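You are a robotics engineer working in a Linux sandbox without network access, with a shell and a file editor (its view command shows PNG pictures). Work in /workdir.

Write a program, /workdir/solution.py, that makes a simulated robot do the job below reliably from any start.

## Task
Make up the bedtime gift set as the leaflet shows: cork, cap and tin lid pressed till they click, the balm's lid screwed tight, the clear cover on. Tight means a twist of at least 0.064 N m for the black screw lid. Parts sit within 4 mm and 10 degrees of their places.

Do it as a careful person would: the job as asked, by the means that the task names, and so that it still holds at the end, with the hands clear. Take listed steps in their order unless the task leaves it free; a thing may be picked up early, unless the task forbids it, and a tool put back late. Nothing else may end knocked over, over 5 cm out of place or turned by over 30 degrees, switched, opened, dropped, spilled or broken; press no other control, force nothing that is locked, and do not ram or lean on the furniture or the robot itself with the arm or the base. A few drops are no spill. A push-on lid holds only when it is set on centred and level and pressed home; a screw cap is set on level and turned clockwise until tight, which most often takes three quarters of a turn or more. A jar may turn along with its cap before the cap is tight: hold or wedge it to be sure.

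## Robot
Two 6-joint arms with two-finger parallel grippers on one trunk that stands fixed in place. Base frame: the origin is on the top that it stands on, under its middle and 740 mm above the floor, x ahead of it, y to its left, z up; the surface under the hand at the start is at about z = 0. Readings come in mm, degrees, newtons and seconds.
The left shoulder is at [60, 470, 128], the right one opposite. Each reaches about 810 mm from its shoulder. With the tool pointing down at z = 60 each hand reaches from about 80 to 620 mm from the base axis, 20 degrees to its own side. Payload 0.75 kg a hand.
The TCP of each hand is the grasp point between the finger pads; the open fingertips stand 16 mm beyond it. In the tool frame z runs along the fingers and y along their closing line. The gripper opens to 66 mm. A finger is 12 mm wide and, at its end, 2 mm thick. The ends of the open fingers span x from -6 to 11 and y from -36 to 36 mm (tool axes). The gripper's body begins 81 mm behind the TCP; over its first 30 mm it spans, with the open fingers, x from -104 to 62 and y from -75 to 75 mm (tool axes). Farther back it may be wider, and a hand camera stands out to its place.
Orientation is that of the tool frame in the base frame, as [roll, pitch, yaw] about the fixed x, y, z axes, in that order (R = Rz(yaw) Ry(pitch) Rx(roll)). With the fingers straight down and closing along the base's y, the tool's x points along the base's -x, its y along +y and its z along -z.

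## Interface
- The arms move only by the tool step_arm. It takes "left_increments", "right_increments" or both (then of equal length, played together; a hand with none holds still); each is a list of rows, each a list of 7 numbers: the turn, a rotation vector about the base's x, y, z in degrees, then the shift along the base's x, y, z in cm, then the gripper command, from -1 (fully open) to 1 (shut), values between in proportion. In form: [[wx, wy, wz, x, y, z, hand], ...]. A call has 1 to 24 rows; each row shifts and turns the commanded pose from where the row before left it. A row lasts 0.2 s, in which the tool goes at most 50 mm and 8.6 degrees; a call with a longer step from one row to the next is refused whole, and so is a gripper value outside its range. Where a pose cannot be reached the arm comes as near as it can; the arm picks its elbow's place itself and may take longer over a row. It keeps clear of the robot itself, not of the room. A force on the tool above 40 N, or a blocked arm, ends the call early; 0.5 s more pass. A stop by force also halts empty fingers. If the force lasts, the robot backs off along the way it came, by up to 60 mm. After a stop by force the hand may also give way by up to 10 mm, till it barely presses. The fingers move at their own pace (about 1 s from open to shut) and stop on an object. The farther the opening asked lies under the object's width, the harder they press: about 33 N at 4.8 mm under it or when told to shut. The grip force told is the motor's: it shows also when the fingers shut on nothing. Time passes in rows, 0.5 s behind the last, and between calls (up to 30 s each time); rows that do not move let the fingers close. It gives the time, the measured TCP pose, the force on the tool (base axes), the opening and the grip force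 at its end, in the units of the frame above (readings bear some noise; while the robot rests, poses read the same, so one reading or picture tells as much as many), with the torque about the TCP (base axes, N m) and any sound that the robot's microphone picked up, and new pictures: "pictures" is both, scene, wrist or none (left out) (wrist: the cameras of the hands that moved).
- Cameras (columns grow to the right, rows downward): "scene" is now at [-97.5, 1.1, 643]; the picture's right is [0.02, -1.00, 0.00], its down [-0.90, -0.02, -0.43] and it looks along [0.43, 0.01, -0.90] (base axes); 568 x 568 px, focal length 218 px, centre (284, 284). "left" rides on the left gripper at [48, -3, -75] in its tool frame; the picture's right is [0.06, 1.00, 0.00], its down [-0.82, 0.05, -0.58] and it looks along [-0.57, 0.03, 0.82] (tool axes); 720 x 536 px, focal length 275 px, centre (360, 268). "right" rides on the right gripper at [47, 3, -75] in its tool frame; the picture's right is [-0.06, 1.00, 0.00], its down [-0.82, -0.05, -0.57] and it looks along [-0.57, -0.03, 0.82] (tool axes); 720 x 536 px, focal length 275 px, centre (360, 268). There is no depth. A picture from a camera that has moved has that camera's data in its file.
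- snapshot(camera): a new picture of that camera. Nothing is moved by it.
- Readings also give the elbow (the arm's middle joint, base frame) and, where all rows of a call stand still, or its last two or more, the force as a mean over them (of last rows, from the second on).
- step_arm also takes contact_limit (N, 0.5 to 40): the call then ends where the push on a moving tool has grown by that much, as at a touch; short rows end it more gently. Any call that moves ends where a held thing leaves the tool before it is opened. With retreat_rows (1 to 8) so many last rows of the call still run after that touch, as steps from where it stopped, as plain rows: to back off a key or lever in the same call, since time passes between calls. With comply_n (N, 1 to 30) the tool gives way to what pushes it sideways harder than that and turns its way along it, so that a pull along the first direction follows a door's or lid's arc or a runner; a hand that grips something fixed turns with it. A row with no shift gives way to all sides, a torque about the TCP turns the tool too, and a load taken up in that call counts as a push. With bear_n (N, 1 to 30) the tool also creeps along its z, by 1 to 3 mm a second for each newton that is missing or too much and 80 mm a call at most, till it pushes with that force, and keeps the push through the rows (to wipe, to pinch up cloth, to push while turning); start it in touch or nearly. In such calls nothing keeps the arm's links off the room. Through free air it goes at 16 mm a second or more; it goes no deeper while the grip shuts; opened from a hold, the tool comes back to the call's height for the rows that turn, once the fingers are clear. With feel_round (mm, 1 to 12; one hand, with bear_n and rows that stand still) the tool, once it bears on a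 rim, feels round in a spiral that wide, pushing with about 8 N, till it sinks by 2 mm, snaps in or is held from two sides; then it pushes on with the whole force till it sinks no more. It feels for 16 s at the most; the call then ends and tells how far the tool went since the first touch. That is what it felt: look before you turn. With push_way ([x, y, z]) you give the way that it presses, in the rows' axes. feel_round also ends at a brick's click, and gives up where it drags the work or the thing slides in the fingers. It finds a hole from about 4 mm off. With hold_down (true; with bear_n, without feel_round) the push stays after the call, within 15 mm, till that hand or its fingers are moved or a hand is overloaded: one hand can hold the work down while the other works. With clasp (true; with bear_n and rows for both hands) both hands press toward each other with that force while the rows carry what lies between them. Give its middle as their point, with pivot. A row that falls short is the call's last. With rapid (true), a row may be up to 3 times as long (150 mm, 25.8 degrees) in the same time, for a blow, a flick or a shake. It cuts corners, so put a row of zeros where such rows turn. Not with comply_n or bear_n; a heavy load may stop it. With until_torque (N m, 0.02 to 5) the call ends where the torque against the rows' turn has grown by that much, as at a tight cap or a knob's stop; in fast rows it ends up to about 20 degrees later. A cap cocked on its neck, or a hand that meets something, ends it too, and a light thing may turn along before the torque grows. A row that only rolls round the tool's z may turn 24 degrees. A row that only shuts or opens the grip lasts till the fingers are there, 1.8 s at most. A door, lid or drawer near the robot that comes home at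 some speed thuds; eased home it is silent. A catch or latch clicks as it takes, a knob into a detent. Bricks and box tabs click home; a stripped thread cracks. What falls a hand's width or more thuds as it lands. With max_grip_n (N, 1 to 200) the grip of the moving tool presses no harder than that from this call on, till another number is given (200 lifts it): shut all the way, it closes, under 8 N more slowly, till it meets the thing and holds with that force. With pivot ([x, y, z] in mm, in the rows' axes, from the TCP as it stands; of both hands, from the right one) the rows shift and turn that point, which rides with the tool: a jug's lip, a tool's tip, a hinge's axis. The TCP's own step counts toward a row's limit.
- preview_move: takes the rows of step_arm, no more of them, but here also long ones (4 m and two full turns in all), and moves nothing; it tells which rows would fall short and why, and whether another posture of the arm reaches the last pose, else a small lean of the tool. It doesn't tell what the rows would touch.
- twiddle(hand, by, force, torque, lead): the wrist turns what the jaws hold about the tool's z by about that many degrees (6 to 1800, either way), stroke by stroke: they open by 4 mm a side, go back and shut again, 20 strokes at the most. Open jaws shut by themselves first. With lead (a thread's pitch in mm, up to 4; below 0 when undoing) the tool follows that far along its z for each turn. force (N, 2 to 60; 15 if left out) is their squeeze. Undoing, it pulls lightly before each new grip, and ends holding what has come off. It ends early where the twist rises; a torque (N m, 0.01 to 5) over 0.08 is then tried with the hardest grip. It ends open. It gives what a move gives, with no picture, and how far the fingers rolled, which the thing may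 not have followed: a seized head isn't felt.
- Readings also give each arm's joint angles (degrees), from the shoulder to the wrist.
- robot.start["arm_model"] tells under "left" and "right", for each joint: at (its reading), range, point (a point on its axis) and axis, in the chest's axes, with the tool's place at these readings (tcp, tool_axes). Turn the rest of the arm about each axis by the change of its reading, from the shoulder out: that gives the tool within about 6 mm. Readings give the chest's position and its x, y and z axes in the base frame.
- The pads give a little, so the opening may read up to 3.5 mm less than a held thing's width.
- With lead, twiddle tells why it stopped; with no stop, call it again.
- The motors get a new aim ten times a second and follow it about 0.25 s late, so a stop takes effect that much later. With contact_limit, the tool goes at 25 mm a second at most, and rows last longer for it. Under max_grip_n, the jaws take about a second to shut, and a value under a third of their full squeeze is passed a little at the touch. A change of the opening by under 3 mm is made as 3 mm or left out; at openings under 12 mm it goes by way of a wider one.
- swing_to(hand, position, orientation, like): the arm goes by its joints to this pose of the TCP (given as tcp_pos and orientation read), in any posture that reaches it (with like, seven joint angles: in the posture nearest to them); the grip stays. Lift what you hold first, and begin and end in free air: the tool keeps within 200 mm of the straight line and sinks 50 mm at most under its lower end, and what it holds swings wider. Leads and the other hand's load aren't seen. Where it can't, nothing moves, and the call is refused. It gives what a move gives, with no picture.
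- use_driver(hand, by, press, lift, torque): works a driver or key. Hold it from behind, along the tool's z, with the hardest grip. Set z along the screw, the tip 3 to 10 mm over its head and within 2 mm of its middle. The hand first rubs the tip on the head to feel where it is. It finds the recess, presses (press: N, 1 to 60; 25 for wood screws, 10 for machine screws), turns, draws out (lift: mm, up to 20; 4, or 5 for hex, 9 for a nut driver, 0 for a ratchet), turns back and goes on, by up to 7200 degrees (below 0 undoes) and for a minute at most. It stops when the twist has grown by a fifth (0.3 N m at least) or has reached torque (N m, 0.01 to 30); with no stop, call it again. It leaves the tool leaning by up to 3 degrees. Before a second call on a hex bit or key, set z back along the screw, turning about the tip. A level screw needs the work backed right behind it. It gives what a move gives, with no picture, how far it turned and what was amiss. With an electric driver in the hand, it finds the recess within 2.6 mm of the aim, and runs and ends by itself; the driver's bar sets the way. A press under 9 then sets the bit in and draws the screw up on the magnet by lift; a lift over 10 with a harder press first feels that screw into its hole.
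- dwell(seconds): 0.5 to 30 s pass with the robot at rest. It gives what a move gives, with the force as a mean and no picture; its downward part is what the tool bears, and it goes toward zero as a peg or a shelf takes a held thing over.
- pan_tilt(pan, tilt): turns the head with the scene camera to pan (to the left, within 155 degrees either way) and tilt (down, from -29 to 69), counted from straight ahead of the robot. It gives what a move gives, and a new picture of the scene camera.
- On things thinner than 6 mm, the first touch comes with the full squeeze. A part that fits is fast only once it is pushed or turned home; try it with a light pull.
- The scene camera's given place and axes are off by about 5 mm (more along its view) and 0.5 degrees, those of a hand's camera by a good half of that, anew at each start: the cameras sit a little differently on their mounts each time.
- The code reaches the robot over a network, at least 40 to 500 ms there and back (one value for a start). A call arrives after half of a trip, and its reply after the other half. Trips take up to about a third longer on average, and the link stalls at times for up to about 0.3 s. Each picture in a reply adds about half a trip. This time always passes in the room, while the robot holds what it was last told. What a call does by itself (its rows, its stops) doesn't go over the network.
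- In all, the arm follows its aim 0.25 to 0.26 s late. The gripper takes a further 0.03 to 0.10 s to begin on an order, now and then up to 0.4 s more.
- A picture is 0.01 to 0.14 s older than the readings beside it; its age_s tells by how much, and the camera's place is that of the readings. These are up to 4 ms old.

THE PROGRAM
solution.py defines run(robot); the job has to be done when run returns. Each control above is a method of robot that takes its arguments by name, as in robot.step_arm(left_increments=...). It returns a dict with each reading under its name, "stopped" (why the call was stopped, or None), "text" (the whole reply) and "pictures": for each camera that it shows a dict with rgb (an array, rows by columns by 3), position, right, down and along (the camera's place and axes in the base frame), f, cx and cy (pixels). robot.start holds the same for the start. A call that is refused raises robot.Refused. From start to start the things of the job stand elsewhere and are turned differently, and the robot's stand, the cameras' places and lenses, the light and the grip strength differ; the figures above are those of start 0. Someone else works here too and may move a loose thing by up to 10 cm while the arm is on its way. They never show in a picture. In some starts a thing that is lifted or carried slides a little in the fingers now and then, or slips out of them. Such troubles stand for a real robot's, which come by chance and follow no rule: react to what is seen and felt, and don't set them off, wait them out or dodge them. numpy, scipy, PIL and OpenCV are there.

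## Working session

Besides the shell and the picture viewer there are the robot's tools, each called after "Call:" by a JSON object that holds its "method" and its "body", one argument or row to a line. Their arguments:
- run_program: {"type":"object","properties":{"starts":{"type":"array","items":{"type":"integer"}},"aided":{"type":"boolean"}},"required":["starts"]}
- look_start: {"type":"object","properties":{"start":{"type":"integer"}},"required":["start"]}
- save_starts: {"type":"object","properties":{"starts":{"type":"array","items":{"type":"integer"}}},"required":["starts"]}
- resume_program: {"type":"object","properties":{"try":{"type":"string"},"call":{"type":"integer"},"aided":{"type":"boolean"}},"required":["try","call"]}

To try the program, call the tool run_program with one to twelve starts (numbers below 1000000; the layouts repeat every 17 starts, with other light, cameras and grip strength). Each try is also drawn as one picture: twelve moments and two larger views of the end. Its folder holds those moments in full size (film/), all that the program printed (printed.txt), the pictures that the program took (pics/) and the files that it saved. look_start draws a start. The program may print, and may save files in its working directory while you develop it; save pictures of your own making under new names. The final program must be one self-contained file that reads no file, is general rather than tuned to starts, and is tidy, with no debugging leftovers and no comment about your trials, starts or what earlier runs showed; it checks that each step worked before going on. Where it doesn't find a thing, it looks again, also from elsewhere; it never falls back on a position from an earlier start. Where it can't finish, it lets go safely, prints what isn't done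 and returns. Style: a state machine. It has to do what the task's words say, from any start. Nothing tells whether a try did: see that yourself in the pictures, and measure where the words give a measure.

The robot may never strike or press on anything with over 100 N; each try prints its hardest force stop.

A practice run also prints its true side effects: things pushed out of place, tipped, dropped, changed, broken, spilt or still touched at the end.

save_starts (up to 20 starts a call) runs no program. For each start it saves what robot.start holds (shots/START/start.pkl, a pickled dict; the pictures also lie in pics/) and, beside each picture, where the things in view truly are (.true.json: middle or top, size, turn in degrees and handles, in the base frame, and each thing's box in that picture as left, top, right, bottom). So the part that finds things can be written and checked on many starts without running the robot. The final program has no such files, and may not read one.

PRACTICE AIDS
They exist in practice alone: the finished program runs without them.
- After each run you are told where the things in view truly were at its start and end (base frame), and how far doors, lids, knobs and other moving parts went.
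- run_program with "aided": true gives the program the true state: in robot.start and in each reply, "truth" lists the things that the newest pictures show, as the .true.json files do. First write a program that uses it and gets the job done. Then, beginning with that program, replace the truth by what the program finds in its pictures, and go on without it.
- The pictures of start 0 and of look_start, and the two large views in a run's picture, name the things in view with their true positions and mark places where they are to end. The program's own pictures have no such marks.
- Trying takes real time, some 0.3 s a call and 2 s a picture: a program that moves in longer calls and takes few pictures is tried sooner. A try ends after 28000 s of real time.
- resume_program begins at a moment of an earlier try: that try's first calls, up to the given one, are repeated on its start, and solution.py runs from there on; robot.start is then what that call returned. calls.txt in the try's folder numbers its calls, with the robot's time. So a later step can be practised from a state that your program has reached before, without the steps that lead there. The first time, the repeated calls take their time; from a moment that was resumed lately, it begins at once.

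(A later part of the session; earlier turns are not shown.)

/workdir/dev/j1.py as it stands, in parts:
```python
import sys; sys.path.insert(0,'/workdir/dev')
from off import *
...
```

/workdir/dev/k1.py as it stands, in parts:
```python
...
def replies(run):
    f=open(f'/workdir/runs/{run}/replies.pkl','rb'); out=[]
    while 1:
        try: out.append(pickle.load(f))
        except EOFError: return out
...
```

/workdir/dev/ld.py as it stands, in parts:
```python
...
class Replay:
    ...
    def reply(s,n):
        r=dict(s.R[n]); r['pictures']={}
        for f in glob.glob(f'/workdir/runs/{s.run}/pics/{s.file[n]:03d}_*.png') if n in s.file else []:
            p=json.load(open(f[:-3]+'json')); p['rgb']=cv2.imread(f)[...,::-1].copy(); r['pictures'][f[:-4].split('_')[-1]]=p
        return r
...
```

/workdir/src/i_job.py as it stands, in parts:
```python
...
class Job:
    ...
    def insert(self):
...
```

```bash
cd /workdir; cat dev/k1.py dev/ld.py; for s in 0 1 2 5 8 13; do echo == $s; awk '/STATE approach salts/{exit} {print}' runs/014_start$s/log.txt | grep -E 'plan |grip err|closed|seen|RESULT|TROUBLE|fit foam|map (box|foam)' | sed -E 's/ +/ /g; s/\[ /[/g' | cut -c1-190 | tail -32; done
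```

```text
import sys,pickle
def replies(run):
    f=open(f'/workdir/runs/{run}/replies.pkl','rb'); out=[]
    while 1:
        try: out.append(pickle.load(f))
        except EOFError: return out
if __name__=='__main__':
  for run in sys.argv[1:]:
    s=''
    for n,name,k,r in replies(run):
        side='left' if 'left_increments' in k else 'right' if 'right_increments' in k else None
        if side and 'time_s' in r and r[side+'_grip_width']<27 and n<64 and k[side+'_increments'][-1][6]>.3:
            s+=f" {n}:{r['time_s']:.0f}s {r[side+'_grip_width']}/{r[side+'_gripper_force']}"+('!' if r['stopped'] else '')
    print(run,s[:700])
"""load a run's own code, checkpoints and pictures"""
import sys,pickle,json,glob,os,io,numpy as np,cv2
from k1 import replies
def code(path):
    G={'__name__':'sol'}; exec(compile(open(path).read(),path,'exec'),G); return G
class Replay:
    class Refused(Exception): pass
    def __init__(s,run):
        s.run=run; A=replies(run); s.R={n:r for n,_,_,r in A}; s.calls={n:(name,k) for n,name,k,_ in A}; s.truth={}
        files=sorted({int(os.path.basename(f).split('_')[0]) for f in glob.glob(f'/workdir/runs/{run}/pics/*.png')})[1:]
        withpic=[n for n,name,k,_ in A if name in ('snapshot','pan_tilt') or k.get('pictures','none')!='none']
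        if len(files)!=len(withpic): print('picture count differs',len(files),len(withpic))
        s.file=dict(zip(withpic,files)); s.file[0]=0
    def reply(s,n):
        r=dict(s.R[n]); r['pictures']={}
        for f in glob.glob(f'/workdir/runs/{s.run}/pics/{s.file[n]:03d}_*.png') if n in s.file else []:
            p=json.load(open(f[:-3]+'json')); p['rgb']=cv2.imread(f)[...,::-1].copy(); r['pictures'][f[:-4].split('_')[-1]]=p
        return r
def load(run,n,G=None):
    G=G or code(f'/workdir/runs/{run}/solution.py'); rb=Replay(run)
    job=G['restore'](open(f'/workdir/runs/{run}/state{n:03d}.pkl','rb').read(),rb)
    for k in ('note','trace_fit','trace_search'): G[k]=lambda *a:None
    return G,job,rb
== 0
 11 61 fit foam ok s0.68 v0.39 u2 [0.44 1.08 0.35 0.06 0.12 0.05]
 12 65 map box 2.30 [3.73 0.67 0.87 0.03]
 12 65 map foam 1.19 [1.37 -2.99 0.41 -0.38]
 12 65 plan left foam cost 5.87 yaw -16.88 9.52 lean 6.99 spin 0.00 stretch 0.95
 13 70 fit foam ok s0.87 v0.52 u4 [0.32 -0.02 -0.76 0. -0.14 0.27]
 14 73 fit foam ok s0.69 v0.26 u4 [0.35 0.64 -0.56 0.19 -0.01 0.08]
 14 73 grip err [0.41 -0.83 0.72 -0.07 0.21 0.01]
 15 77 closed 23.50 of 26 force 8.90
 16 79 in hand vs plan [0.72 -0. 0.64 -0. -0.18 -0. ] width 20.90
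 26 102 seen [0.67 0.09 27.5 0.37 0.18 0.16] entry 28.00 ([299.0, -73.0, 44.0], -85.0, 1, [33.0, 55.0])
 38 126 seen [0.09 -0.75 31.94 -0.11 0.01 -0.2 ] entry 28.00 ([299.0, -74.0, 49.0], -85.0, 1, [37.0, 60.0])
 44 137 seen [-1.47 0.64 26.44 0.45 0.39 0.08] entry 28.00 ([298.0, -72.0, 44.0], -85.0, 0, [33.0, 54.0])
 50 149 seen [-1.3 0.69 26.45 0.58 0.2 0.09] entry 28.00 ([297.0, -72.0, 44.0], -85.0, 1, [33.0, 55.0])
 56 161 seen [-0.72 -0.55 33.49 -0.11 0.12 0.19] entry 28.00 ([298.0, -74.0, 51.0], -84.0, 1, [39.0, 62.0])
 56 161 TROUBLE insert the foam does not go into its place
 68 185 seen [-0.39 1.02 26. 0.25 0.12 -0.1 ] entry 28.00 ([300.0, -72.0, 44.0], -85.0, 0, [34.0, 55.0])
 75 198 seen [-0.14 -0.33 25.23 -0.08 0.03 0.18] entry 28.00 ([301.0, -73.0, 44.0], -84.0, 0, [34.0, 54.0])
 83 214 seen [-0.46 -1.65 29.46 -0.36 0.1 0.33] entry 28.00 ([301.0, -74.0, 48.0], -84.0, 0, [37.0, 59.0])
 89 225 seen [-0.61 -0.82 31.62 -0.38 -0.14 0.24] entry 28.00 ([301.0, -74.0, 50.0], -84.0, 0, [39.0, 61.0])
 95 237 seen [-1.63 -0.13 29.74 -0.12 0.04 0.17] entry 28.00 ([300.0, -73.0, 49.0], -84.0, 0, [38.0, 59.0])
 95 237 TROUBLE insert the foam does not go into its place
 99 248 plan left foam cost 9.00 yaw -16.88 9.21 lean 7.00 spin 0.00 stretch 0.96
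100 250 fit foam ok s0.88 v0.51 u2 [1.53 -0.34 -0.62 -0.11 -0.26 -2.7 ]
101 253 fit foam ok s0.75 v0.26 u5 [0.24 0.33 -0.01 0.15 -0.4 0.28]
101 253 grip err [1.03 2.77 0.24 -0.29 -0.71 0.82]
102 255 grip err [0.86 0.47 2.1 0.08 -0.53 0.34]
103 258 closed 24.10 of 26 force 8.80
104 260 in hand vs plan [0.91 0. 2. -0. 0.47 -0. ] width 21.20
116 289 seen [-0.5 -0.06 -0.51 -0.12 -0.56 -0.75] entry 28.00 ([299.0, -72.0, 18.0], -86.0, 1, [6.0, 30.0])
118 293 fit foam ok s0.80 v0.40 u0 [-0.12 0.09 -0.05 -0.07 -0.33 -0.1 ]
118 293 RESULT foam True [-0.12 0.07 -0.05 -0.04 -0.33 -0.1 ] ([299.0, -69.0, 16.0], -86.0, 0, [6.0, 26.0]) box ([300.0, -68.0, 17.0], -86.0, 0, [0.0, 34.0])
== 1
 11 56 fit foam ok s0.93 v0.39 u1 [0.14 -0.3 0.06 -0.01 0.1 0.02]
 12 60 map box 2.30 [-4.66 3.09 0.05 0.91]
 12 60 map foam 1.27 [-7.34 3.2 0.2 0.88]
 12 60 plan left foam cost 3.21 yaw -3.61 -15.58 lean 6.97 spin 0.00 stretch 0.80
 13 65 fit foam BAD s0.22 v0.54 u2 [-0.62 0.13 -0.59 0.15 -0.03 -0.02]
 13 65 plan left foam cost 4.19 yaw -3.91 -15.69 lean 14.00 spin 0.00 stretch 0.77
 14 77 fit foam ok s0.75 v0.52 u1 [0.27 -0.33 -0.12 -0.1 0.06 -0.05]
 15 80 fit foam ok s0.70 v0.28 u3 [0.14 -0.57 -0.57 0.05 0.07 -0.07]
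 15 80 grip err [1.73 -2.27 1.29 0.22 -0.18 -0.41]
 16 81 grip err [2.77 -1.91 2.81 -0.39 -0.3 -0.47]
 17 82 grip err [2.66 -0.19 2.77 -0.18 -0.55 0.08]
 18 83 grip err [1.47 -1.13 1.73 -0.07 -0.58 0.1 ]
 19 84 grip err [-0.68 -0.36 -0.05 -0.09 -0.36 -0.02]
 20 87 closed 26.50 of 26 force 9.50
 21 89 in hand vs plan [-0.65 0. 0.11 -0. 0.37 -0. ] width 23.40
 27 105 seen [1.86 0.39 -0.22 -0.39 -0.85 1.5 ] entry 28.00 ([306.0, 36.0, 16.0], -106.0, 0, [6.0, 27.0])
 29 109 fit foam ok s0.78 v0.41 u1 [-0.36 0.13 -0.01 -0.02 -0.69 -0.08]
 29 109 RESULT foam True [-0.28 0.22 -0.01 -0.23 -0.64 -0.08] ([303.0, 38.0, 16.0], -110.0, 0, [6.0, 26.0]) box ([304.0, 36.0, 17.0], -110.0, 0, [0.0, 34.0])
== 2
 11 56 fit foam ok s0.95 v0.40 u18 [2.07 0.49 -0.12 -0.1 -0.11 -0.32]
 12 60 map box 2.90 [7.06 1.64 0.41 0.93]
 12 60 map foam 1.26 [3.39 1.14 0.4 0.34]
 12 60 plan left foam cost 4.74 yaw 1.85 -3.57 lean 14.03 spin 0.00 stretch 0.92
 13 64 fit foam ok s0.86 v0.47 u4 [-0.12 0.07 -0.61 0.08 -0.36 0.04]
 14 68 fit foam ok s0.70 v0.25 u3 [0.76 0.12 -0.33 0.1 0.07 0.12]
 14 68 grip err [1.27 0.25 1.63 -0.17 -0.14 0.41]
 15 71 closed 24.80 of 26 force 9.70
 16 73 in hand vs plan [1.63 0. 1.27 0. 0.13 -0. ] width 21.30
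 23 92 seen [0.57 -0.26 -0.24 -0.13 -0.42 -0.22] entry 28.00 ([289.0, -63.0, 17.0], -95.0, 2, [4.0, 31.0])
 25 95 fit foam ok s0.84 v0.33 u4 wide [-4.88 -3.87 0.69 -0.33 -0.59 -2.7 ]
 25 95 RESULT foam True [-4.55 -3.06 0.67 -0.37 -0.57 -2.65] ([286.0, -66.0, 16.0], -98.0, 0, [6.0, 26.0]) box ([287.0, -67.0, 17.0], -98.0, 0, [0.0, 34.0])
 25 95 TROUBLE inspect the foam does not sit in its place
 27 99 plan right foam cost 2.76 yaw -6.21 -3.57 lean 0.65 spin 0.00 stretch 0.87
 29 107 fit foam ok s0.87 v0.54 u2 [-1.31 -0.1 0.29 -0.01 0.32 -0.01]
 30 110 fit foam ok s0.71 v0.27 u7 [-0.05 0.46 -0.93 0.09 -0.33 0.1 ]
 30 110 grip err [0.79 -0.25 -0.17 -0.42 -0. 0.17]
 31 114 closed 25.10 of 26 force 8.70
 32 116 in hand vs plan [0.81 0. -0.18 0. 0.05 -0. ] width 20.80
 42 135 seen [-0.88 0.11 25.09 -0.43 0.16 0.15] entry 28.00 ([284.0, -65.0, 45.0], -102.0, 2, [32.0, 59.0])
 49 148 seen [1.06 -0.56 29.93 0.18 -0.01 0.71] entry 28.00 ([286.0, -67.0, 50.0], -99.0, 2, [38.0, 63.0])
 56 164 seen [0.09 -0.01 -2.94 0.28 -0.14 0.12] entry 28.00 ([285.0, -67.0, 18.0], -100.0, 1, [6.0, 29.0])
 58 168 fit foam ok s0.81 v0.49 u0 [-0.01 0. 0.06 -0. -0.03 -0.04]
 58 168 RESULT foam True [-0.01 0. 0.05 -0. -0.02 -0.04] ([285.0, -72.0, 16.0], -100.0, 0, [6.0, 26.0]) box ([285.0, -71.0, 17.0], -100.0, 0, [0.0, 34.0])
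== 5
 14 81 fit foam ok s0.67 v0.23 u13 wide [3.4 1.74 -1.18 -0.31 -0.38 0.58]
 14 81 grip err [3.13 0.13 -1.5 -0.2 0.18 0.83]
 15 83 grip err [2.66 -0.09 -1.31 0.08 0.02 0.18]
 16 84 grip err [2.28 -0.15 -1.5 0.27 -0.01 -0.28]
 17 85 grip err [1.9 -0.23 -1.42 0.26 -0.11 -0.38]
 18 86 TROUBLE grasp the left arm stopped: stopped in row 2 (left hand): the force on the tool passed its limit at 40 N (the readings are from after the stop); the commanded pose is now the 
 20 88 plan left foam cost 5.45 yaw 169.50 -159.91 lean 7.09 spin 0.00 stretch 0.92
 24 96 fit foam ok s0.80 v0.67 u10 wide [-7.44 -6.97 -0.72 0.41 -0.43 0.95]
 25 99 fit foam ok s0.72 v0.52 u20 [0.83 -1.05 -2.06 0.38 -0.3 0.12]
 25 99 grip err [-1.45 0.5 -1.11 0.85 0.75 0.14]
 26 102 closed 26.10 of 26 force 8.90
 27 104 in hand vs plan [1.64 0. -0.91 0. 0.88 -0. ] width 23.60
 38 126 seen [-1. -0.08 30.11 0.28 0.16 0.08] entry 28.00 ([281.0, -64.0, 45.0], -72.0, 1, [33.0, 57.0])
 50 151 seen [-0.31 -1.07 1.95 -0.75 -0.24 -0.01] entry 28.00 ([278.0, -64.0, 16.0], -77.0, 1, [5.0, 28.0])
 52 154 fit foam ok s0.81 v0.53 u0 wide [-0.2 1.66 3.41 -0.15 0.45 -0.29]
 52 154 RESULT foam True [-0.7 1.51 3.41 -0.28 0.38 -0.29] ([282.0, -61.0, 16.0], -73.0, 0, [6.0, 26.0]) box ([282.0, -60.0, 17.0], -73.0, 0, [0.0, 34.0])
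 52 154 TROUBLE inspect the foam does not sit in its place
 54 157 plan right foam cost 2.36 yaw 19.05 19.34 lean 0.49 spin 0.00 stretch 0.86
 56 166 fit foam ok s0.83 v0.51 u12 [-0.27 -0.31 -3.05 -0.05 -0.43 -0.28]
 57 169 fit foam ok s0.69 v0.23 u9 [0.04 -0.09 -0.4 0.16 -0.54 0.2 ]
 57 169 grip err [-3.06 0.1 0.03 0.24 -0.26 0.29]
 58 171 grip err [-2.76 0.7 1.12 0.33 -0.22 0.28]
 59 172 grip err [-0.85 1.23 4.94 0.32 -0.22 0.27]
 60 173 grip err [-0.07 1.83 5.14 0.58 -0.33 0.07]
 61 174 grip err [0.74 0.43 4.95 0.45 -0.28 -0.13]
 63 177 closed 23.60 of 26 force 8.60
 64 179 in hand vs plan [0.77 -0. 4.86 -0. 0.41 -0. ] width 21.20
 72 194 seen [0.81 1.16 30.6 0.14 0.1 -0.01] entry 28.00 ([284.0, -63.0, 44.0], -73.0, 0, [34.0, 54.0])
 80 206 seen [0.02 1.29 27.13 0.26 0.35 0.39] entry 28.00 ([283.0, -63.0, 41.0], -73.0, 3, [27.0, 55.0])
 87 220 seen [-0.21 2.76 -0.81 1.01 -0.37 -0.4 ] entry 28.00 ([282.0, -61.0, 16.0], -75.0, 0, [6.0, 27.0])
 89 224 fit foam ok s0.75 v0.45 u1 [-0.03 0.23 0.6 0.11 0.15 -0.05]
 89 224 RESULT foam True [-0.08 0.21 0.57 0.06 0.17 -0.05] ([284.0, -63.0, 16.0], -75.0, 0, [6.0, 26.0]) box ([284.0, -64.0, 17.0], -75.0, 0, [0.0, 34.0])
== 8
 10 58 fit foam ok s0.96 v0.87 u9 [1.66 0.78 0.42 -0.24 0.15 -0.23]
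 11 62 fit foam ok s0.96 v0.34 u2 [0.19 0.34 0. -0.14 -0.13 -0.1 ]
 12 67 map box 2.30 [1.22 -1.12 0.2 -0.66]
 12 67 map foam 1.30 [6.22 1.64 0.29 -1. ]
 12 67 plan left foam cost 3.73 yaw -9.50 18.84 lean 7.00 spin 0.00 stretch 0.89
 13 73 fit foam ok s0.81 v0.50 u5 [-1.22 0.58 -0.5 -0.26 -0.35 0. ]
 14 76 fit foam ok s0.73 v0.22 u8 [0.95 0.39 -0.5 -0.13 -0.37 0.03]
 14 76 grip err [-1.14 1.72 -1.85 0.03 -0.12 -0.39]
 15 78 grip err [-0.3 0.58 0.26 -0.49 -0.21 0.07]
 16 81 closed 26.10 of 26 force 9.50
 17 84 in hand vs plan [-0.36 0. 0.3 -0. 0.29 -0. ] width 24.10
 27 110 seen [1.6 -2.09 2.73 -0.84 -0.59 0.82] entry 28.00 ([252.0, -61.0, 17.0], -70.0, 1, [5.0, 29.0])
 29 115 fit foam ok s0.71 v0.41 u0 [-0.08 0.04 0.21 -0.16 0.06 -0.02]
 29 115 RESULT foam True [-0.08 0.02 0.2 -0.17 0.02 -0.02] ([247.0, -56.0, 16.0], -75.0, 0, [6.0, 26.0]) box ([247.0, -55.0, 17.0], -75.0, 0, [0.0, 34.0])
== 13
 10 47 fit foam ok s0.93 v0.94 u6 [-1.25 -0.57 0.9 -0.36 0.04 -0.13]
 11 51 fit foam ok s0.88 v0.38 u2 [0.29 -0.05 0.36 -0.11 0.08 -0.06]
 12 56 map box 2.30 [6.13 -0.2 0.55 -0.03]
 12 56 map foam 1.49 [6.29 1.2 0.1 0.08]
 12 56 plan left foam cost 3.56 yaw 2.59 15.49 lean 6.98 spin 0.00 stretch 0.73
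 13 61 fit foam ok s0.79 v0.51 u5 [1.27 0.21 -0.33 -0.26 0.05 0.07]
 14 64 fit foam ok s0.66 v0.28 u11 [0.94 0.46 -1.26 -0.17 0. 0.11]
 14 64 grip err [1.24 -2.13 0.2 -0.26 -0.26 -0.06]
 15 65 grip err [0.55 -0.3 0.45 -0.27 0.14 -0.05]
 16 68 closed 24.80 of 26 force 9.00
 17 70 in hand vs plan [0.59 0. 0.39 -0. -0.15 -0. ] width 22.00
 22 82 seen [3.21 -1.1 0.14 -0.49 -0.53 0.66] entry 28.00 ([265.0, 56.0, 18.0], -75.0, 2, [5.0, 31.0])
 31 99 seen [2.78 -1.81 1.06 -0.27 -0.68 0.13] entry 28.00 ([263.0, 57.0, 23.0], -77.0, 5, [5.0, 41.0])
 38 113 seen [1.56 -2.83 -0.97 -0.77 -0.59 0.47] entry 28.00 ([261.0, 55.0, 18.0], -77.0, 1, [5.0, 30.0])
 43 124 seen [0.68 -0.79 -1.32 -0.18 -0.32 -0.48] entry 28.00 ([261.0, 57.0, 18.0], -77.0, 1, [6.0, 30.0])
 45 127 fit foam ok s0.79 v0.39 u1 [-0.26 0.43 0.27 -0.05 -0.51 -0.11]
 45 127 RESULT foam True [-0.32 0.35 0.26 0.05 -0.49 -0.11] ([261.0, 52.0, 16.0], -80.0, 0, [6.0, 26.0]) box ([261.0, 52.0, 17.0], -80.0, 0, [0.0, 34.0])
```

```bash
cd /workdir; cat > dev/k3.py <<'E'
import sys,pickle
from k1 import replies
for run in sys.argv[2:]:
    print('==',run); last=None
    for n,name,k,r in replies(run):
        if n>int(sys.argv[1]): break
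        T={t['name']:t for t in r.get('truth') or []}
        f=T.get('pink foam insert'); b=T.get('purple gift box base')
        s=(f and (f['centre'],f['yaw'],f['tilt']), b and (b['centre'][:2],b['yaw']))
        side='left'
        if s!=last and f: print(n,name[:5],s, r.get('left_grip_width'), r.get('left_orientation'))
        if f: last=s
E
cd dev; python3 k3.py 30 014_start1 014_start8 014_start2 014_start0;  python3 k3.py 46 014_start13; python3 -c "
from k1 import replies
r=replies('014_start1')[20][3]
print([t for t in r['truth'] if 'foam' in t['name']])"
```

```text
== 014_start1
1 step_ (([237.0, 341.0, 22.0], -96.0, 0), ([303.0, 38.0], -108.0)) 65.9 [-175.1, 3.4, 166.4]
13 step_ (([262.0, 357.0, 22.0], -96.0, 0), ([303.0, 38.0], -108.0)) 42.9 [-175.9, 7.9, 179.5]
20 step_ (([263.0, 357.0, 22.0], -95.0, 0), ([303.0, 38.0], -108.0)) 26.5 [-176.3, 15.0, -179.1]
21 step_ (([265.0, 358.0, 48.0], -96.0, 4), ([303.0, 38.0], -108.0)) 23.4 [-176.1, 14.7, -178.9]
22 step_ (([304.0, 38.0, 69.0], -108.0, 4), ([303.0, 38.0], -108.0)) 18.7 [-175.6, 12.9, 168.0]
23 step_ (([306.0, 40.0, 52.0], -109.0, 4), ([303.0, 38.0], -108.0)) 16.8 [-175.4, 13.2, 167.8]
24 step_ (([304.0, 38.0, 44.0], -109.0, 4), ([303.0, 38.0], -108.0)) 15.6 [-175.6, 12.8, 167.8]
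25 step_ (([303.0, 38.0, 38.0], -108.0, 4), ([303.0, 37.0], -108.0)) 14.8 [-176.2, 12.4, 167.6]
26 step_ (([304.0, 39.0, 35.0], -108.0, 4), ([303.0, 37.0], -108.0)) 14.4 [-176.5, 12.1, 167.7]
27 step_ (([306.0, 36.0, 16.0], -106.0, 0), ([304.0, 35.0], -110.0)) 15.2 [-175.2, 13.6, 168.8]
28 step_ (([304.0, 37.0, 16.0], -110.0, 0), ([304.0, 36.0], -110.0)) 35.1 [-175.6, 13.3, 168.3]
29 step_ (([303.0, 38.0, 16.0], -110.0, 0), ([304.0, 36.0], -110.0)) 35.1 [-175.5, 12.8, 166.9]
== 014_start8
1 step_ (([219.0, 283.0, 22.0], -100.0, 0), ([248.0, -59.0], -72.0)) 66.1 [-175.6, -1.2, 162.5]
16 step_ (([220.0, 286.0, 22.0], -100.0, 0), ([248.0, -59.0], -72.0)) 26.1 [-179.3, 4.9, 169.9]
17 step_ (([219.0, 286.0, 46.0], -101.0, 1), ([248.0, -59.0], -72.0)) 24.1 [-179.1, 4.6, 169.3]
18 step_ (([250.0, -58.0, 74.0], -72.0, 1), ([248.0, -59.0], -72.0)) 20.0 [178.6, 3.4, -163.7]
19 step_ (([250.0, -60.0, 54.0], -72.0, 1), ([248.0, -59.0], -72.0)) 18.3 [178.6, 3.2, -163.1]
20 step_ (([250.0, -59.0, 47.0], -72.0, 1), ([248.0, -59.0], -72.0)) 16.8 [178.2, 3.6, -163.3]
21 step_ (([249.0, -60.0, 48.0], -73.0, 1), ([248.0, -59.0], -72.0)) 16.2 [178.5, 3.2, -163.8]
22 step_ (([250.0, -60.0, 47.0], -72.0, 1), ([248.0, -59.0], -72.0)) 15.9 [178.4, 3.3, -163.1]
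23 step_ (([250.0, -59.0, 42.0], -72.0, 2), ([248.0, -59.0], -72.0)) 15.4 [178.0, 3.3, -163.4]
24 step_ (([250.0, -59.0, 41.0], -72.0, 3), ([248.0, -59.0], -72.0)) 15.4 [177.9, 3.3, -163.6]
25 step_ (([248.0, -59.0, 32.0], -72.0, 4), ([248.0, -59.0], -72.0)) 15.4 [177.2, 3.3, -163.4]
26 step_ (([252.0, -61.0, 17.0], -69.0, 1), ([249.0, -59.0], -74.0)) 18.8 [179.2, 3.4, -161.7]
27 step_ (([252.0, -61.0, 17.0], -70.0, 1), ([249.0, -59.0], -75.0)) 18.8 [179.3, 3.8, -162.3]
28 step_ (([248.0, -57.0, 16.0], -75.0, 0), ([247.0, -55.0], -75.0)) 35.1 [180.0, 4.1, -163.4]
29 step_ (([247.0, -56.0, 16.0], -75.0, 0), ([247.0, -55.0], -75.0)) 35.1 [177.9, 3.1, -164.0]
== 014_start2
1 step_ (([235.0, 236.0, 22.0], -90.0, 0), ([291.0, -63.0], -96.0)) 65.9 [179.5, 0.4, 165.7]
15 step_ (([231.0, 237.0, 22.0], -92.0, 0), ([291.0, -63.0], -96.0)) 24.8 [179.2, 15.3, 179.4]
16 step_ (([230.0, 236.0, 48.0], -92.0, 1), ([291.0, -63.0], -96.0)) 21.3 [179.1, 15.4, 179.6]
17 step_ (([286.0, -62.0, 74.0], -97.0, 2), ([291.0, -63.0], -96.0)) 17.6 [179.2, 15.3, 175.0]
18 step_ (([290.0, -62.0, 60.0], -96.0, 2), ([291.0, -63.0], -96.0)) 16.7 [179.6, 15.9, 175.2]
19 step_ (([287.0, -62.0, 51.0], -96.0, 2), ([291.0, -63.0], -96.0)) 15.9 [179.4, 15.5, 175.4]
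20 step_ (([288.0, -62.0, 51.0], -97.0, 2), ([291.0, -63.0], -96.0)) 15.9 [179.7, 15.4, 175.1]
21 step_ (([288.0, -61.0, 43.0], -96.0, 2), ([291.0, -63.0], -96.0)) 15.1 [179.0, 15.2, 175.0]
22 step_ (([289.0, -60.0, 41.0], -96.0, 3), ([291.0, -63.0], -96.0)) 14.3 [178.6, 15.0, 175.0]
23 step_ (([289.0, -63.0, 17.0], -95.0, 2), ([289.0, -66.0], -94.0)) 17.0 [179.3, 15.7, 174.8]
24 step_ (([286.0, -67.0, 16.0], -98.0, 0), ([287.0, -68.0], -98.0)) 35.4 [179.5, 15.8, 174.9]
25 step_ (([286.0, -66.0, 16.0], -98.0, 0), ([287.0, -67.0], -98.0)) 35.4 [178.4, 15.1, 174.8]
== 014_start0
1 step_ (([242.0, 387.0, 22.0], -108.0, 0), ([304.0, -73.0], -82.0)) 66.1 [-179.7, -1.1, 161.9]
15 step_ (([239.0, 388.0, 22.0], -111.0, 0), ([304.0, -73.0], -82.0)) 23.5 [178.7, 5.5, 159.6]
16 step_ (([240.0, 388.0, 49.0], -110.0, 1), ([304.0, -73.0], -82.0)) 20.9 [178.5, 5.5, 160.1]
17 step_ (([295.0, -74.0, 82.0], -85.0, 2), ([304.0, -73.0], -82.0)) 16.5 [178.4, 8.4, -173.8]
18 step_ (([302.0, -72.0, 55.0], -84.0, 2), ([304.0, -73.0], -82.0)) 15.7 [177.8, 8.1, -173.0]
19 step_ (([299.0, -72.0, 46.0], -84.0, 1), ([304.0, -73.0], -82.0)) 15.4 [177.5, 8.0, -173.2]
20 step_ (([300.0, -73.0, 49.0], -85.0, 2), ([304.0, -73.0], -82.0)) 15.4 [177.7, 8.3, -174.1]
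21 step_ (([300.0, -74.0, 48.0], -84.0, 2), ([304.0, -73.0], -82.0)) 15.4 [178.0, 8.0, -173.2]
22 step_ (([300.0, -73.0, 48.0], -85.0, 2), ([304.0, -73.0], -82.0)) 15.4 [177.7, 7.9, -173.9]
23 step_ (([299.0, -73.0, 45.0], -85.0, 1), ([304.0, -73.0], -82.0)) 15.4 [177.4, 7.8, -174.2]
24 step_ (([299.0, -73.0, 44.0], -85.0, 0), ([304.0, -73.0], -82.0)) 15.7 [177.4, 7.8, -174.1]
25 step_ (([299.0, -73.0, 44.0], -85.0, 1), ([304.0, -73.0], -82.0)) 15.4 [177.4, 7.9, -173.6]
27 step_ (([300.0, -73.0, 60.0], -85.0, 0), ([304.0, -73.0], -82.0)) 15.4 [177.4, 8.2, -173.8]
28 step_ (([299.0, -72.0, 44.0], -85.0, 0), ([304.0, -73.0], -82.0)) 15.4 [177.5, 7.9, -173.7]
29 step_ (([299.0, -72.0, 55.0], -85.0, 0), ([304.0, -73.0], -82.0)) 15.4 [177.2, 8.0, -174.2]
30 step_ (([300.0, -71.0, 45.0], -85.0, 0), ([304.0, -73.0], -82.0)) 15.1 [177.4, 8.1, -173.8]
== 014_start13
1 step_ (([245.0, 347.0, 22.0], -89.0, 0), ([263.0, 58.0], -76.0)) 66.1 [-177.7, -1.3, 168.7]
16 step_ (([244.0, 349.0, 22.0], -89.0, 0), ([263.0, 58.0], -76.0)) 24.8 [-178.8, 4.6, -172.1]
17 step_ (([245.0, 350.0, 49.0], -89.0, 1), ([263.0, 58.0], -76.0)) 22.0 [-178.5, 4.9, -172.5]
18 step_ (([259.0, 59.0, 74.0], -77.0, 1), ([263.0, 58.0], -76.0)) 19.2 [178.8, 5.3, -160.7]
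19 step_ (([262.0, 58.0, 56.0], -76.0, 1), ([263.0, 58.0], -76.0)) 17.5 [178.8, 4.6, -159.4]
20 step_ (([261.0, 57.0, 50.0], -76.0, 1), ([263.0, 58.0], -76.0)) 15.7 [179.2, 4.9, -160.2]
21 step_ (([261.0, 58.0, 41.0], -76.0, 3), ([264.0, 58.0], -76.0)) 15.4 [178.0, 4.8, -159.9]
22 step_ (([265.0, 56.0, 18.0], -75.0, 2), ([263.0, 58.0], -77.0)) 16.1 [179.5, 5.4, -159.2]
23 step_ (([265.0, 56.0, 54.0], -76.0, 1), ([262.0, 59.0], -77.0)) 15.7 [179.3, 5.0, -159.2]
24 step_ (([261.0, 58.0, 50.0], -76.0, 1), ([262.0, 59.0], -77.0)) 14.7 [178.9, 4.9, -160.0]
25 step_ (([262.0, 57.0, 51.0], -76.0, 1), ([262.0, 59.0], -77.0)) 14.7 [179.4, 5.2, -159.8]
26 step_ (([261.0, 57.0, 51.0], -77.0, 1), ([262.0, 59.0], -77.0)) 14.3 [179.3, 4.6, -160.7]
27 step_ (([261.0, 58.0, 51.0], -76.0, 1), ([262.0, 59.0], -77.0)) 14.3 [179.0, 4.7, -160.1]
28 step_ (([262.0, 58.0, 52.0], -77.0, 1), ([262.0, 59.0], -77.0)) 14.3 [179.1, 4.7, -160.5]
29 step_ (([262.0, 58.0, 44.0], -77.0, 0), ([262.0, 59.0], -77.0)) 14.3 [178.3, 4.9, -160.8]
30 step_ (([261.0, 58.0, 41.0], -76.0, 2), ([262.0, 59.0], -77.0)) 14.7 [177.9, 4.5, -160.8]
31 step_ (([263.0, 57.0, 23.0], -77.0, 5), ([262.0, 58.0], -78.0)) 15.0 [179.3, 5.1, -160.4]
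32 step_ (([264.0, 57.0, 61.0], -77.0, 5), ([262.0, 58.0], -78.0)) 15.0 [179.0, 5.2, -160.6]
33 step_ (([260.0, 58.0, 55.0], -77.0, 6), ([262.0, 58.0], -78.0)) 14.7 [179.3, 4.5, -160.7]
34 step_ (([261.0, 58.0, 55.0], -77.0, 6), ([262.0, 58.0], -78.0)) 14.7 [179.3, 4.5, -161.0]
35 step_ (([261.0, 58.0, 49.0], -77.0, 6), ([262.0, 58.0], -78.0)) 14.7 [178.9, 4.4, -161.2]
36 step_ (([261.0, 59.0, 46.0], -78.0, 6), ([262.0, 58.0], -78.0)) 14.7 [178.4, 4.4, -161.5]
37 step_ (([262.0, 57.0, 24.0], -77.0, 5), ([261.0, 56.0], -79.0)) 15.0 [179.2, 4.8, -161.0]
38 step_ (([261.0, 55.0, 18.0], -77.0, 1), ([260.0, 56.0], -80.0)) 16.1 [179.8, 4.9, -160.3]
39 step_ (([262.0, 55.0, 58.0], -77.0, 1), ([260.0, 56.0], -80.0)) 15.0 [179.7, 5.0, -160.8]
40 step_ (([261.0, 57.0, 55.0], -77.0, 1), ([260.0, 56.0], -80.0)) 14.3 [179.4, 4.6, -160.8]
41 step_ (([260.0, 58.0, 45.0], -77.0, 0), ([260.0, 56.0], -80.0)) 14.3 [178.4, 4.4, -161.1]
42 step_ (([260.0, 59.0, 39.0], -77.0, 1), ([260.0, 56.0], -80.0)) 14.3 [177.6, 4.2, -161.5]
43 step_ (([261.0, 57.0, 18.0], -77.0, 1), ([260.0, 55.0], -80.0)) 14.3 [179.2, 4.9, -161.2]
44 step_ (([261.0, 53.0, 16.0], -80.0, 0), ([261.0, 50.0], -80.0)) 35.3 [179.3, 4.9, -161.3]
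45 step_ (([261.0, 52.0, 16.0], -80.0, 0), ([261.0, 52.0], -80.0)) 35.3 [178.8, 4.7, -161.4]
[{'name': 'pink foam insert', 'centre': [265.0, 358.0, 48.0], 'size': [198.0, 128.0, 20.0], 'yaw': -96.0, 'tilt': 4, 'foot_top_z': [33.0, 62.0]}]
```

```bash
cd /workdir; cat dev/mont.py; cat > /tmp/m1.py <<'E'
import sys; sys.path.insert(0,'/workdir/dev')
from ld import *
def pic(run,n):
    rb=Replay(run); r=rb.reply(n); 
    im=list(r['pictures'].values())[0]['rgb']; im=(255*(im/255.)**.75).astype(np.uint8)[...,::-1].copy()
    cv2.putText(im,f'{run[4:]} {n}',(5,20),0,.7,(0,255,0),2); return im
if __name__=='__main__':
    L=[pic(*((lambda a,b:(a,int(b)))(*x.split(':')))) for x in sys.argv[3:]]
    c=int(sys.argv[2]); L+=[L[0]*0]*(-len(L)%c)
    cv2.imwrite(sys.argv[1],np.vstack([np.hstack(L[i:i+c]) for i in range(0,len(L),c)]))
E
cp /tmp/m1.py dev/m1.py; python3 dev/m1.py /tmp/a.png 2 014_start1:21 014_start1:23 014_start1:27 014_start0:16 014_start0:19 014_start8:27
```

```text
import sys,numpy as np
from PIL import Image,ImageDraw
# usage: mont.py out cols crop(l,t,r,b|-) scale gamma files...
out,cols,crop,sc,gam=sys.argv[1:6]; cols=int(cols); sc=float(sc); gam=float(gam)
ims=[]
for f in sys.argv[6:]:
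    im=Image.open(f).convert('RGB')
    if crop!='-': im=im.crop(tuple(map(int,crop.split(','))))
    im=im.resize((int(im.width*sc),int(im.height*sc)),Image.LANCZOS)
    if gam!=1: im=Image.fromarray((255*(np.array(im)/255.)**gam).astype(np.uint8))
    ImageDraw.Draw(im).text((3,3),f.split('/')[-1],fill=(0,255,255))
    ims.append(im)
w=max(i.width for i in ims);h=max(i.height for i in ims)
W=Image.new('RGB',(w*cols,h*((len(ims)+cols-1)//cols)))
for i,im in enumerate(ims): W.paste(im,((i%cols)*w,(i//cols)*h))
W.save(out)Traceback (most recent call last):
  File "/workdir/dev/m1.py", line 8, in <module>
    L=[pic(*((lambda a,b:(a,int(b)))(*x.split(':')))) for x in sys.argv[3:]]
       ~~~^^^^^^^^^^^^^^^^^^^^^^^^^^^^^^^^^^^^^^^^^^^
  File "/workdir/dev/m1.py", line 5, in pic
    im=list(r['pictures'].values())[0]['rgb']; im=(255*(im/255.)**.75).astype(np.uint8)[...,::-1].copy()
       ~~~~~~~~~~~~~~~~~~~~~~~~~~~~^^^
IndexError: list index out of range
```

View /tmp/a.png

```text
The path /tmp/a.png does not exist. Please provide a valid path.
```

```bash
cd /workdir; sed -i 's/rb=Replay(run); r=rb.reply(n); /rb=Replay(run); n=max(k for k in rb.file if k<=n); r=rb.reply(n)/' dev/m1.py; python3 dev/m1.py /tmp/a.png 2 014_start1:21 014_start1:24 014_start1:27 014_start0:16 014_start0:19 014_start8:27
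```

```text
(no output)
```

View /tmp/a.png

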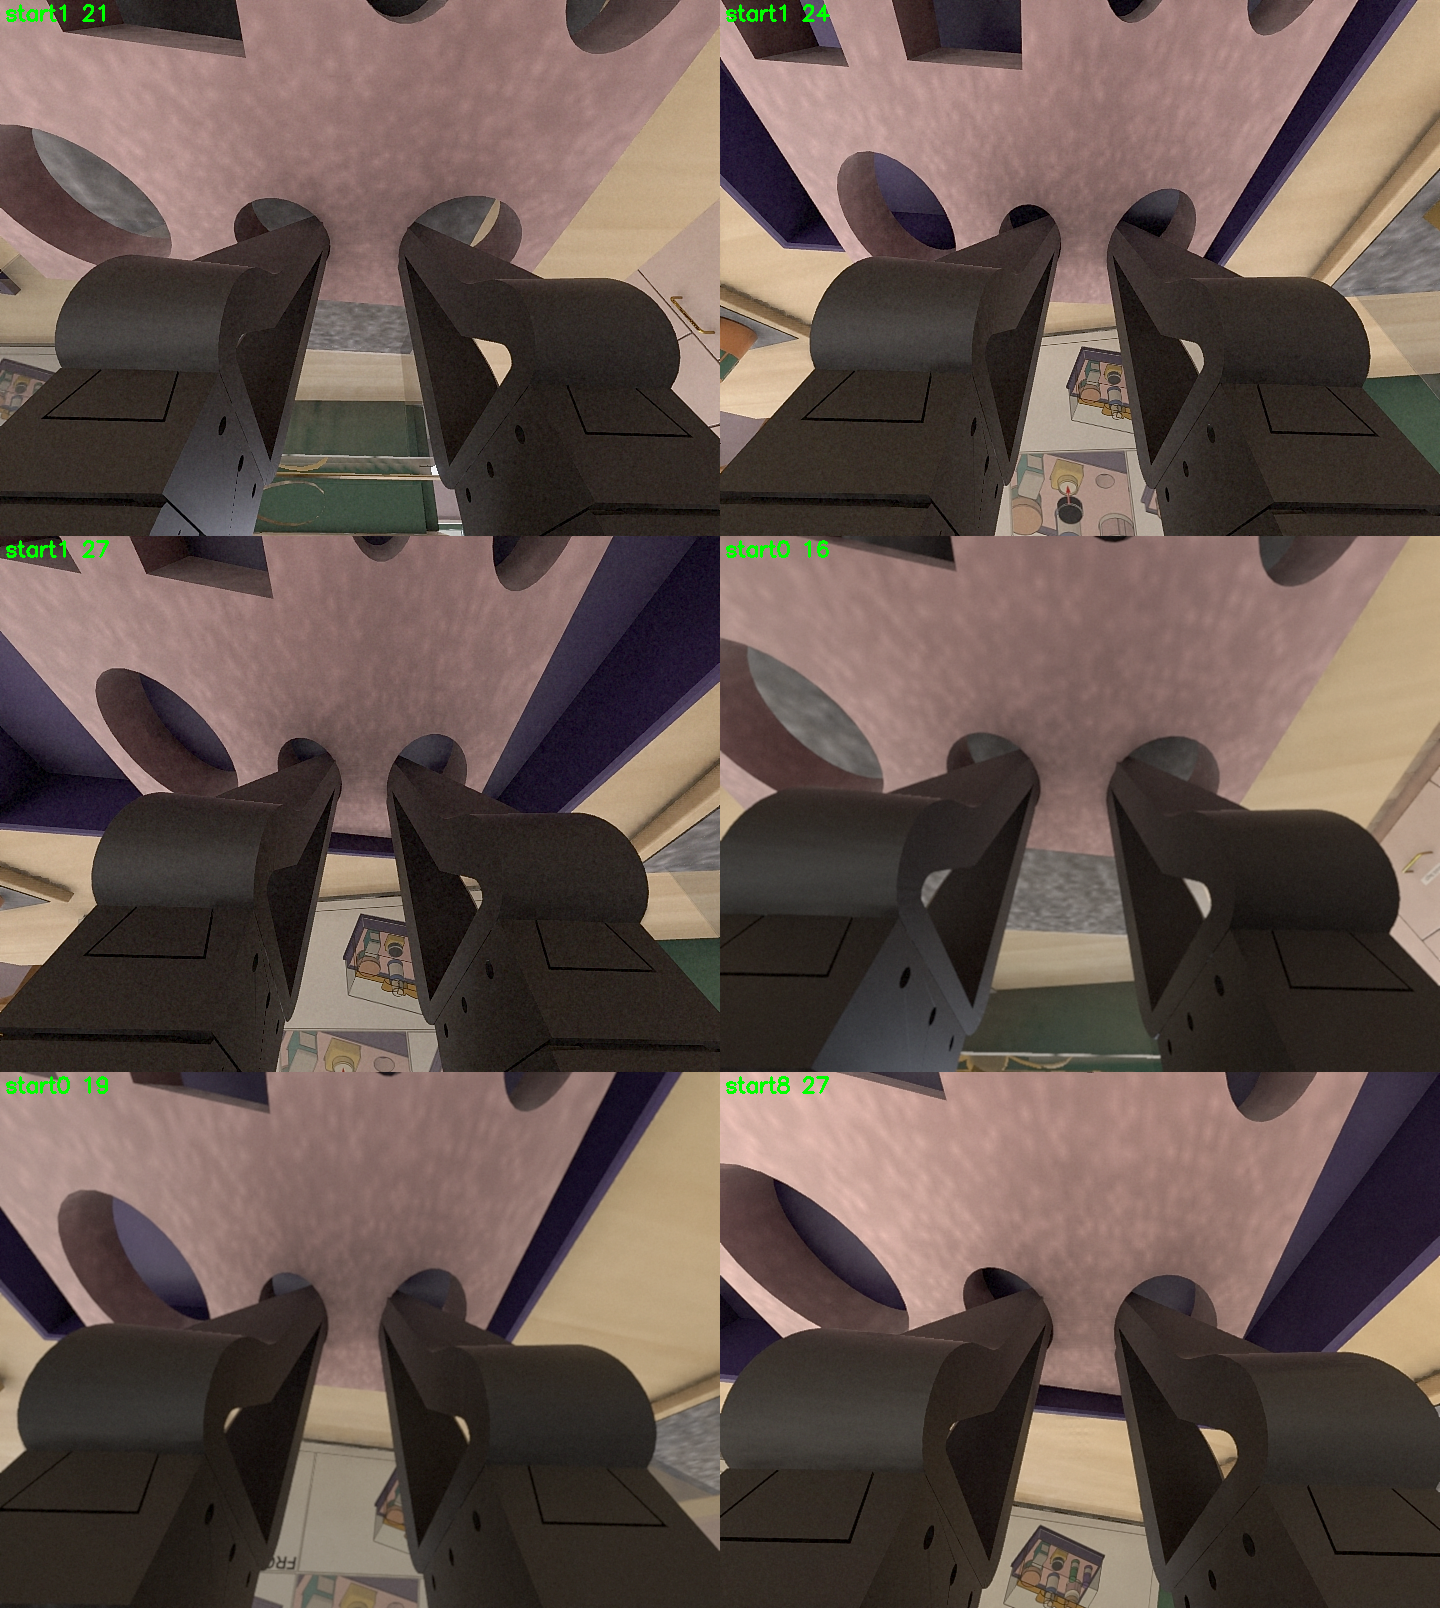

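```bash
cd /workdir/dev; grep -n "squeeze\|set_fingers" ../runs/013_start0/solution.py | head -20; python3 - <<'E'
from k1 import replies
for run in ['013_start0','013_start1','013_start2','013_start3','013_start5','013_start8','012_start0']:
    s=''
    for n,name,k,r in replies(run):
        if 'left_increments' in k and r['left_grip_width']<30 and n<50:
            T={t['name']:t for t in r.get('truth') or []}; f=T.get('pink foam insert'); b=T.get('purple gift box base')
            s+=f" {n}:{r['left_grip_width']}/{r['left_gripper_force']}/t{f and f['tilt']}/z{f and f['centre'][2]:.0f}/d{(f['yaw']-b['yaw']) if f and b else 0:.0f}"
    print(run,s[:800])
E
cat cal.py
```

```text
780:        self.squeeze = reply[self.side + "_gripper_force"]
922:    def set_fingers(self, opening, look=False):
1168:    the point, depth mm beyond the TCP, to squeeze mm under its width; widths gives that width for
1172:    def __init__(self, host, place, entry, point, widths, depth=10.0, squeeze=7.0, soft=False, closure=None):
1174:        self.point, self.depth, self.squeeze = point, depth, squeeze
1190:                squeeze=8, soft=True),
1196:    "cork": on_top("salts jar", 56.2, 7.8, 14.5, 36, squeeze=4.5, soft=True),
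1400:        arm.set_fingers(plan.width - fit.squeeze)
1401:        note("closed", arm.width, "of", plan.width, "force", arm.squeeze)  #D
1492:        arm.set_fingers(0)
1532:            arm.set_fingers(max(arm.width, self.plan.opening))
1673:        arm.set_fingers(self.plan.width + 9)
1711:        return arm.squeeze > 3.5 and -self.fit.squeeze - 2.5 < arm.width - width < 5
013_start0  15:21.2/21.1/t1/z22/d-26 16:18.8/7.9/t1/z48/d-25 17:18.8/5.7/t1/z75/d1 18:18.6/5.5/t1/z53/d1 19:18.6/4.7/t3/z40/d1 20:18.6/5.4/t1/z43/d0 21:18.8/5.5/t1/z43/d1 22:18.8/5.5/t1/z41/d0 23:18.6/4.9/t2/z40/d-1 24:18.6/0.1/t0/z16/d0 25:18.6/0.2/t0/z16/d0
013_start1  16:21.1/15.7/t1/z22/d13 17:19.1/6.1/t1/z48/d13 18:18.7/5.0/t0/z76/d0 19:20.3/1.2/t10/z43/d1 20:17.6/0.1/t13/z30/d1
013_start2  16:21.3/13.4/t1/z22/d6 17:19.2/7.8/t1/z50/d6 18:18.9/3.0/t1/z79/d1 19:18.9/3.5/t1/z80/d1
013_start3  15:20.6/15.5/t1/z22/d-18 16:18.5/5.9/t1/z49/d-19 17:24.5/0.8/t11/z29/d0 18:17.5/0.1/t0/z16/d-1
013_start5  20:20.0/14.6/t1/z23/d-32 21:18.7/3.5/t1/z47/d-32 22:18.7/3.2/t1/z47/d-32 28:20.5/17.3/t1/z22/d-32 29:18.8/7.4/t1/z47/d-31 30:14.6/25.3/t2/z73/d-1 31:17.6/0.0/t13/z30/d0
013_start8  16:22.3/17.4/t0/z22/d-27 17:19.7/10.1/t0/z46/d-27 18:18.8/3.6/t0/z76/d0 19:18.8/4.0/t1/z52/d1 20:19.1/4.0/t1/z42/d1 21:19.7/6.4/t1/z42/d2 22:19.4/5.2/t2/z42/d2 23:19.1/4.4/t3/z43/d0 24:20.0/6.6/t6/z35/d2 25:19.7/6.6/t5/z35/d0 26:19.4/5.4/t3/z35/d0 27:19.1/4.3/t3/z35/d0 28:19.1/4.4/t2/z33/d-1 29:19.1/3.9/t3/z33/d0 30:19.4/5.0/t3/z29/d2 31:19.1/4.2/t3/z30/d2 32:19.1/4.0/t2/z29/d2 33:19.1/3.7/t2/z28/d2 34:19.1/4.2/t2/z29/d3 36:19.1/4.8/t2/z42/d2 37:19.7/5.9/t4/z38/d0 38:19.4/4.6/t4/z43/d-1 39:18.8/3.5/t4/z36/d0 40:18.8/3.5/t4/z36/d0
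012_start0 
"""samples(name, runs): views of a part with a prior pose; evaluate/tune shape models on them"""
from ld import *
import re
G=code('/workdir/solution.py'); globals().update({k:v for k,v in G.items() if not k.startswith('__') and k!='run'})
def samples(name,runs):
    out=[]
    for d in sorted(sum((glob.glob(f'/workdir/runs/{r}*') for r in runs),[])):
        run=d.split('/')[-1]; L=open(d+'/log.txt').read().split('\n')
        st=[(int(l.split()[0]),l.split()[3],' '.join(l.split()[4:])) for l in L if ' STATE ' in l]
        for i,(n,s,p) in enumerate(st):
            if not os.path.exists(f'{d}/state{n:03d}.pkl'): continue
            def take(job,rb,kind,k,pose,cov):
                w=job.world; part=w.parts[name]; r=rb.reply(k)
                if 'time_s' not in r or not r['pictures']: return
                job.arm.read(r); v=job.arm.view(); T=inv(v.camera.pose())@pose() 
                out.append(dict(tag=f'{run[4:]}:{k}',kind=kind,view=v,pose=T,cov=cov,bl=w.blockers(v,part),width=job.arm.width,grip=job.plan and job.plan.hold))
            if s=='carry' and p==name and st[i-1][1]=='grasp':
                _,job,rb=load(run,n,G); g=st[i-1][0]; per=bool(job.part.shape.period)
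                take(job,rb,'held',n,lambda:job.arm.pose()@inv(job.plan.hold),doubt((1.5,1.5,1.5),(.7,.7,1.5*per)))
                if n+1 in rb.file: take(job,rb,'held',n+1,lambda:job.arm.pose()@inv(job.plan.hold),doubt((1.5,1.5,1.5),(.7,.7,1.5*per)))
                take(job,rb,'pre',g+1,lambda:job.home,doubt((1.5,1.5,.7),(.3,.3,1.5*per)))
                take(job,rb,'hover',g,lambda:job.home,doubt((1.5,1.5,.7),(.3,.3,1.5*per)))
            if s=='approach' and st[i-1][1]=='choose' and st[i-1][2]==name:
                _,job,rb=load(run,n,G); f=FITS[name]; P=job.world.parts
                take(job,rb,'seat',n,lambda:P[f.host].pose()@f.place,doubt(.6,(.5,.5,1*bool(P[name].shape.period))))
    return out
def fitall(S,shape,quick=True):
    for s in S:
        sh=shape(s) if callable(shape) else shape
        s['m']=s['view'].polish(sh,s['m'].pose,s['pose'],s['cov'],s['bl']) if quick and 'm' in s else s['view'].match(sh,s['pose'],s['cov'],s['bl'])
    return np.mean([s['m'].merit for s in S])
def tune(S,make,p,steps,rounds=3):
    p=np.array(p,float); best=fitall(S,make(*p),False)
    for r in range(rounds):
        for i in np.flatnonzero(steps):
            for sg in (1,-1):
                while 1:
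                    keep=[s['m'] for s in S]; q=p.copy(); q[i]+=sg*steps[i]/2**r; v=fitall(S,make(*q))
                    if v>best+3e-4: p,best=q,v
                    else:
                        for s,m in zip(S,keep): s['m']=m
                        break
        best=fitall(S,make(*p),False); print(p.round(2),round(best,3),flush=True)
    return p
def report(S,shape,wide=None):
    fitall(S,shape,False)
    for k in ('hover','pre','held','seat'):
        T=[s for s in S if s['kind']==k]
        if not T: continue
        D=np.array([deg6(motion(s['m'].pose,s['pose'])) for s in T]); g=[]
        for s in T:
            m=s['view'].match(shape(s) if callable(shape) else shape,s['pose'],s['cov']+doubt(4,(5,5,3*(s['cov'][5,5]>1e-8))),s['bl']); g.append(m.merit-s['m'].merit)
        print(f"{k:5} n{len(T)} s{np.mean([s['m'].support for s in T]):.2f} min{min(s['m'].support for s in T):.2f} mean{D.mean(0)[:5].round(1)} sd{D.std(0)[:3].round(1)} widegain {np.mean(g):.2f} max {max(g):.2f}")
def draw(S,shape,out='/tmp/m.png',half=75,z=2.4):
    ims=[]
    for s in S:
        v=s['view']; sh=shape(s) if callable(shape) else shape; u=v.project(apply(s['m'].pose,v.lines(sh,s['m'].pose,s['bl'])[0])); c=(u.min(0)+u.max(0))/2
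        M=np.array([[z,0,half*z-c[0]*z],[0,z,half*z-c[1]*z]]); n=int(2*half*z)
        im=cv2.warpAffine((255*(v.rgb/255.)**.75).astype(np.uint8)[...,::-1].copy(),M,(n,n),flags=cv2.INTER_CUBIC)
        for x in (u[::2]-c+half)*z: cv2.circle(im,tuple(np.int32(x*16)),14,(0,255,0),-1,cv2.LINE_AA,4)
        cv2.putText(im,s['tag']+' '+s['kind'],(3,12),0,.4,(255,255,0)); ims.append(im)
    while len(ims)%4: ims.append(ims[0]*0)
    cv2.imwrite(out,np.vstack([np.hstack(ims[i:i+4]) for i in range(0,len(ims),4)]))
```

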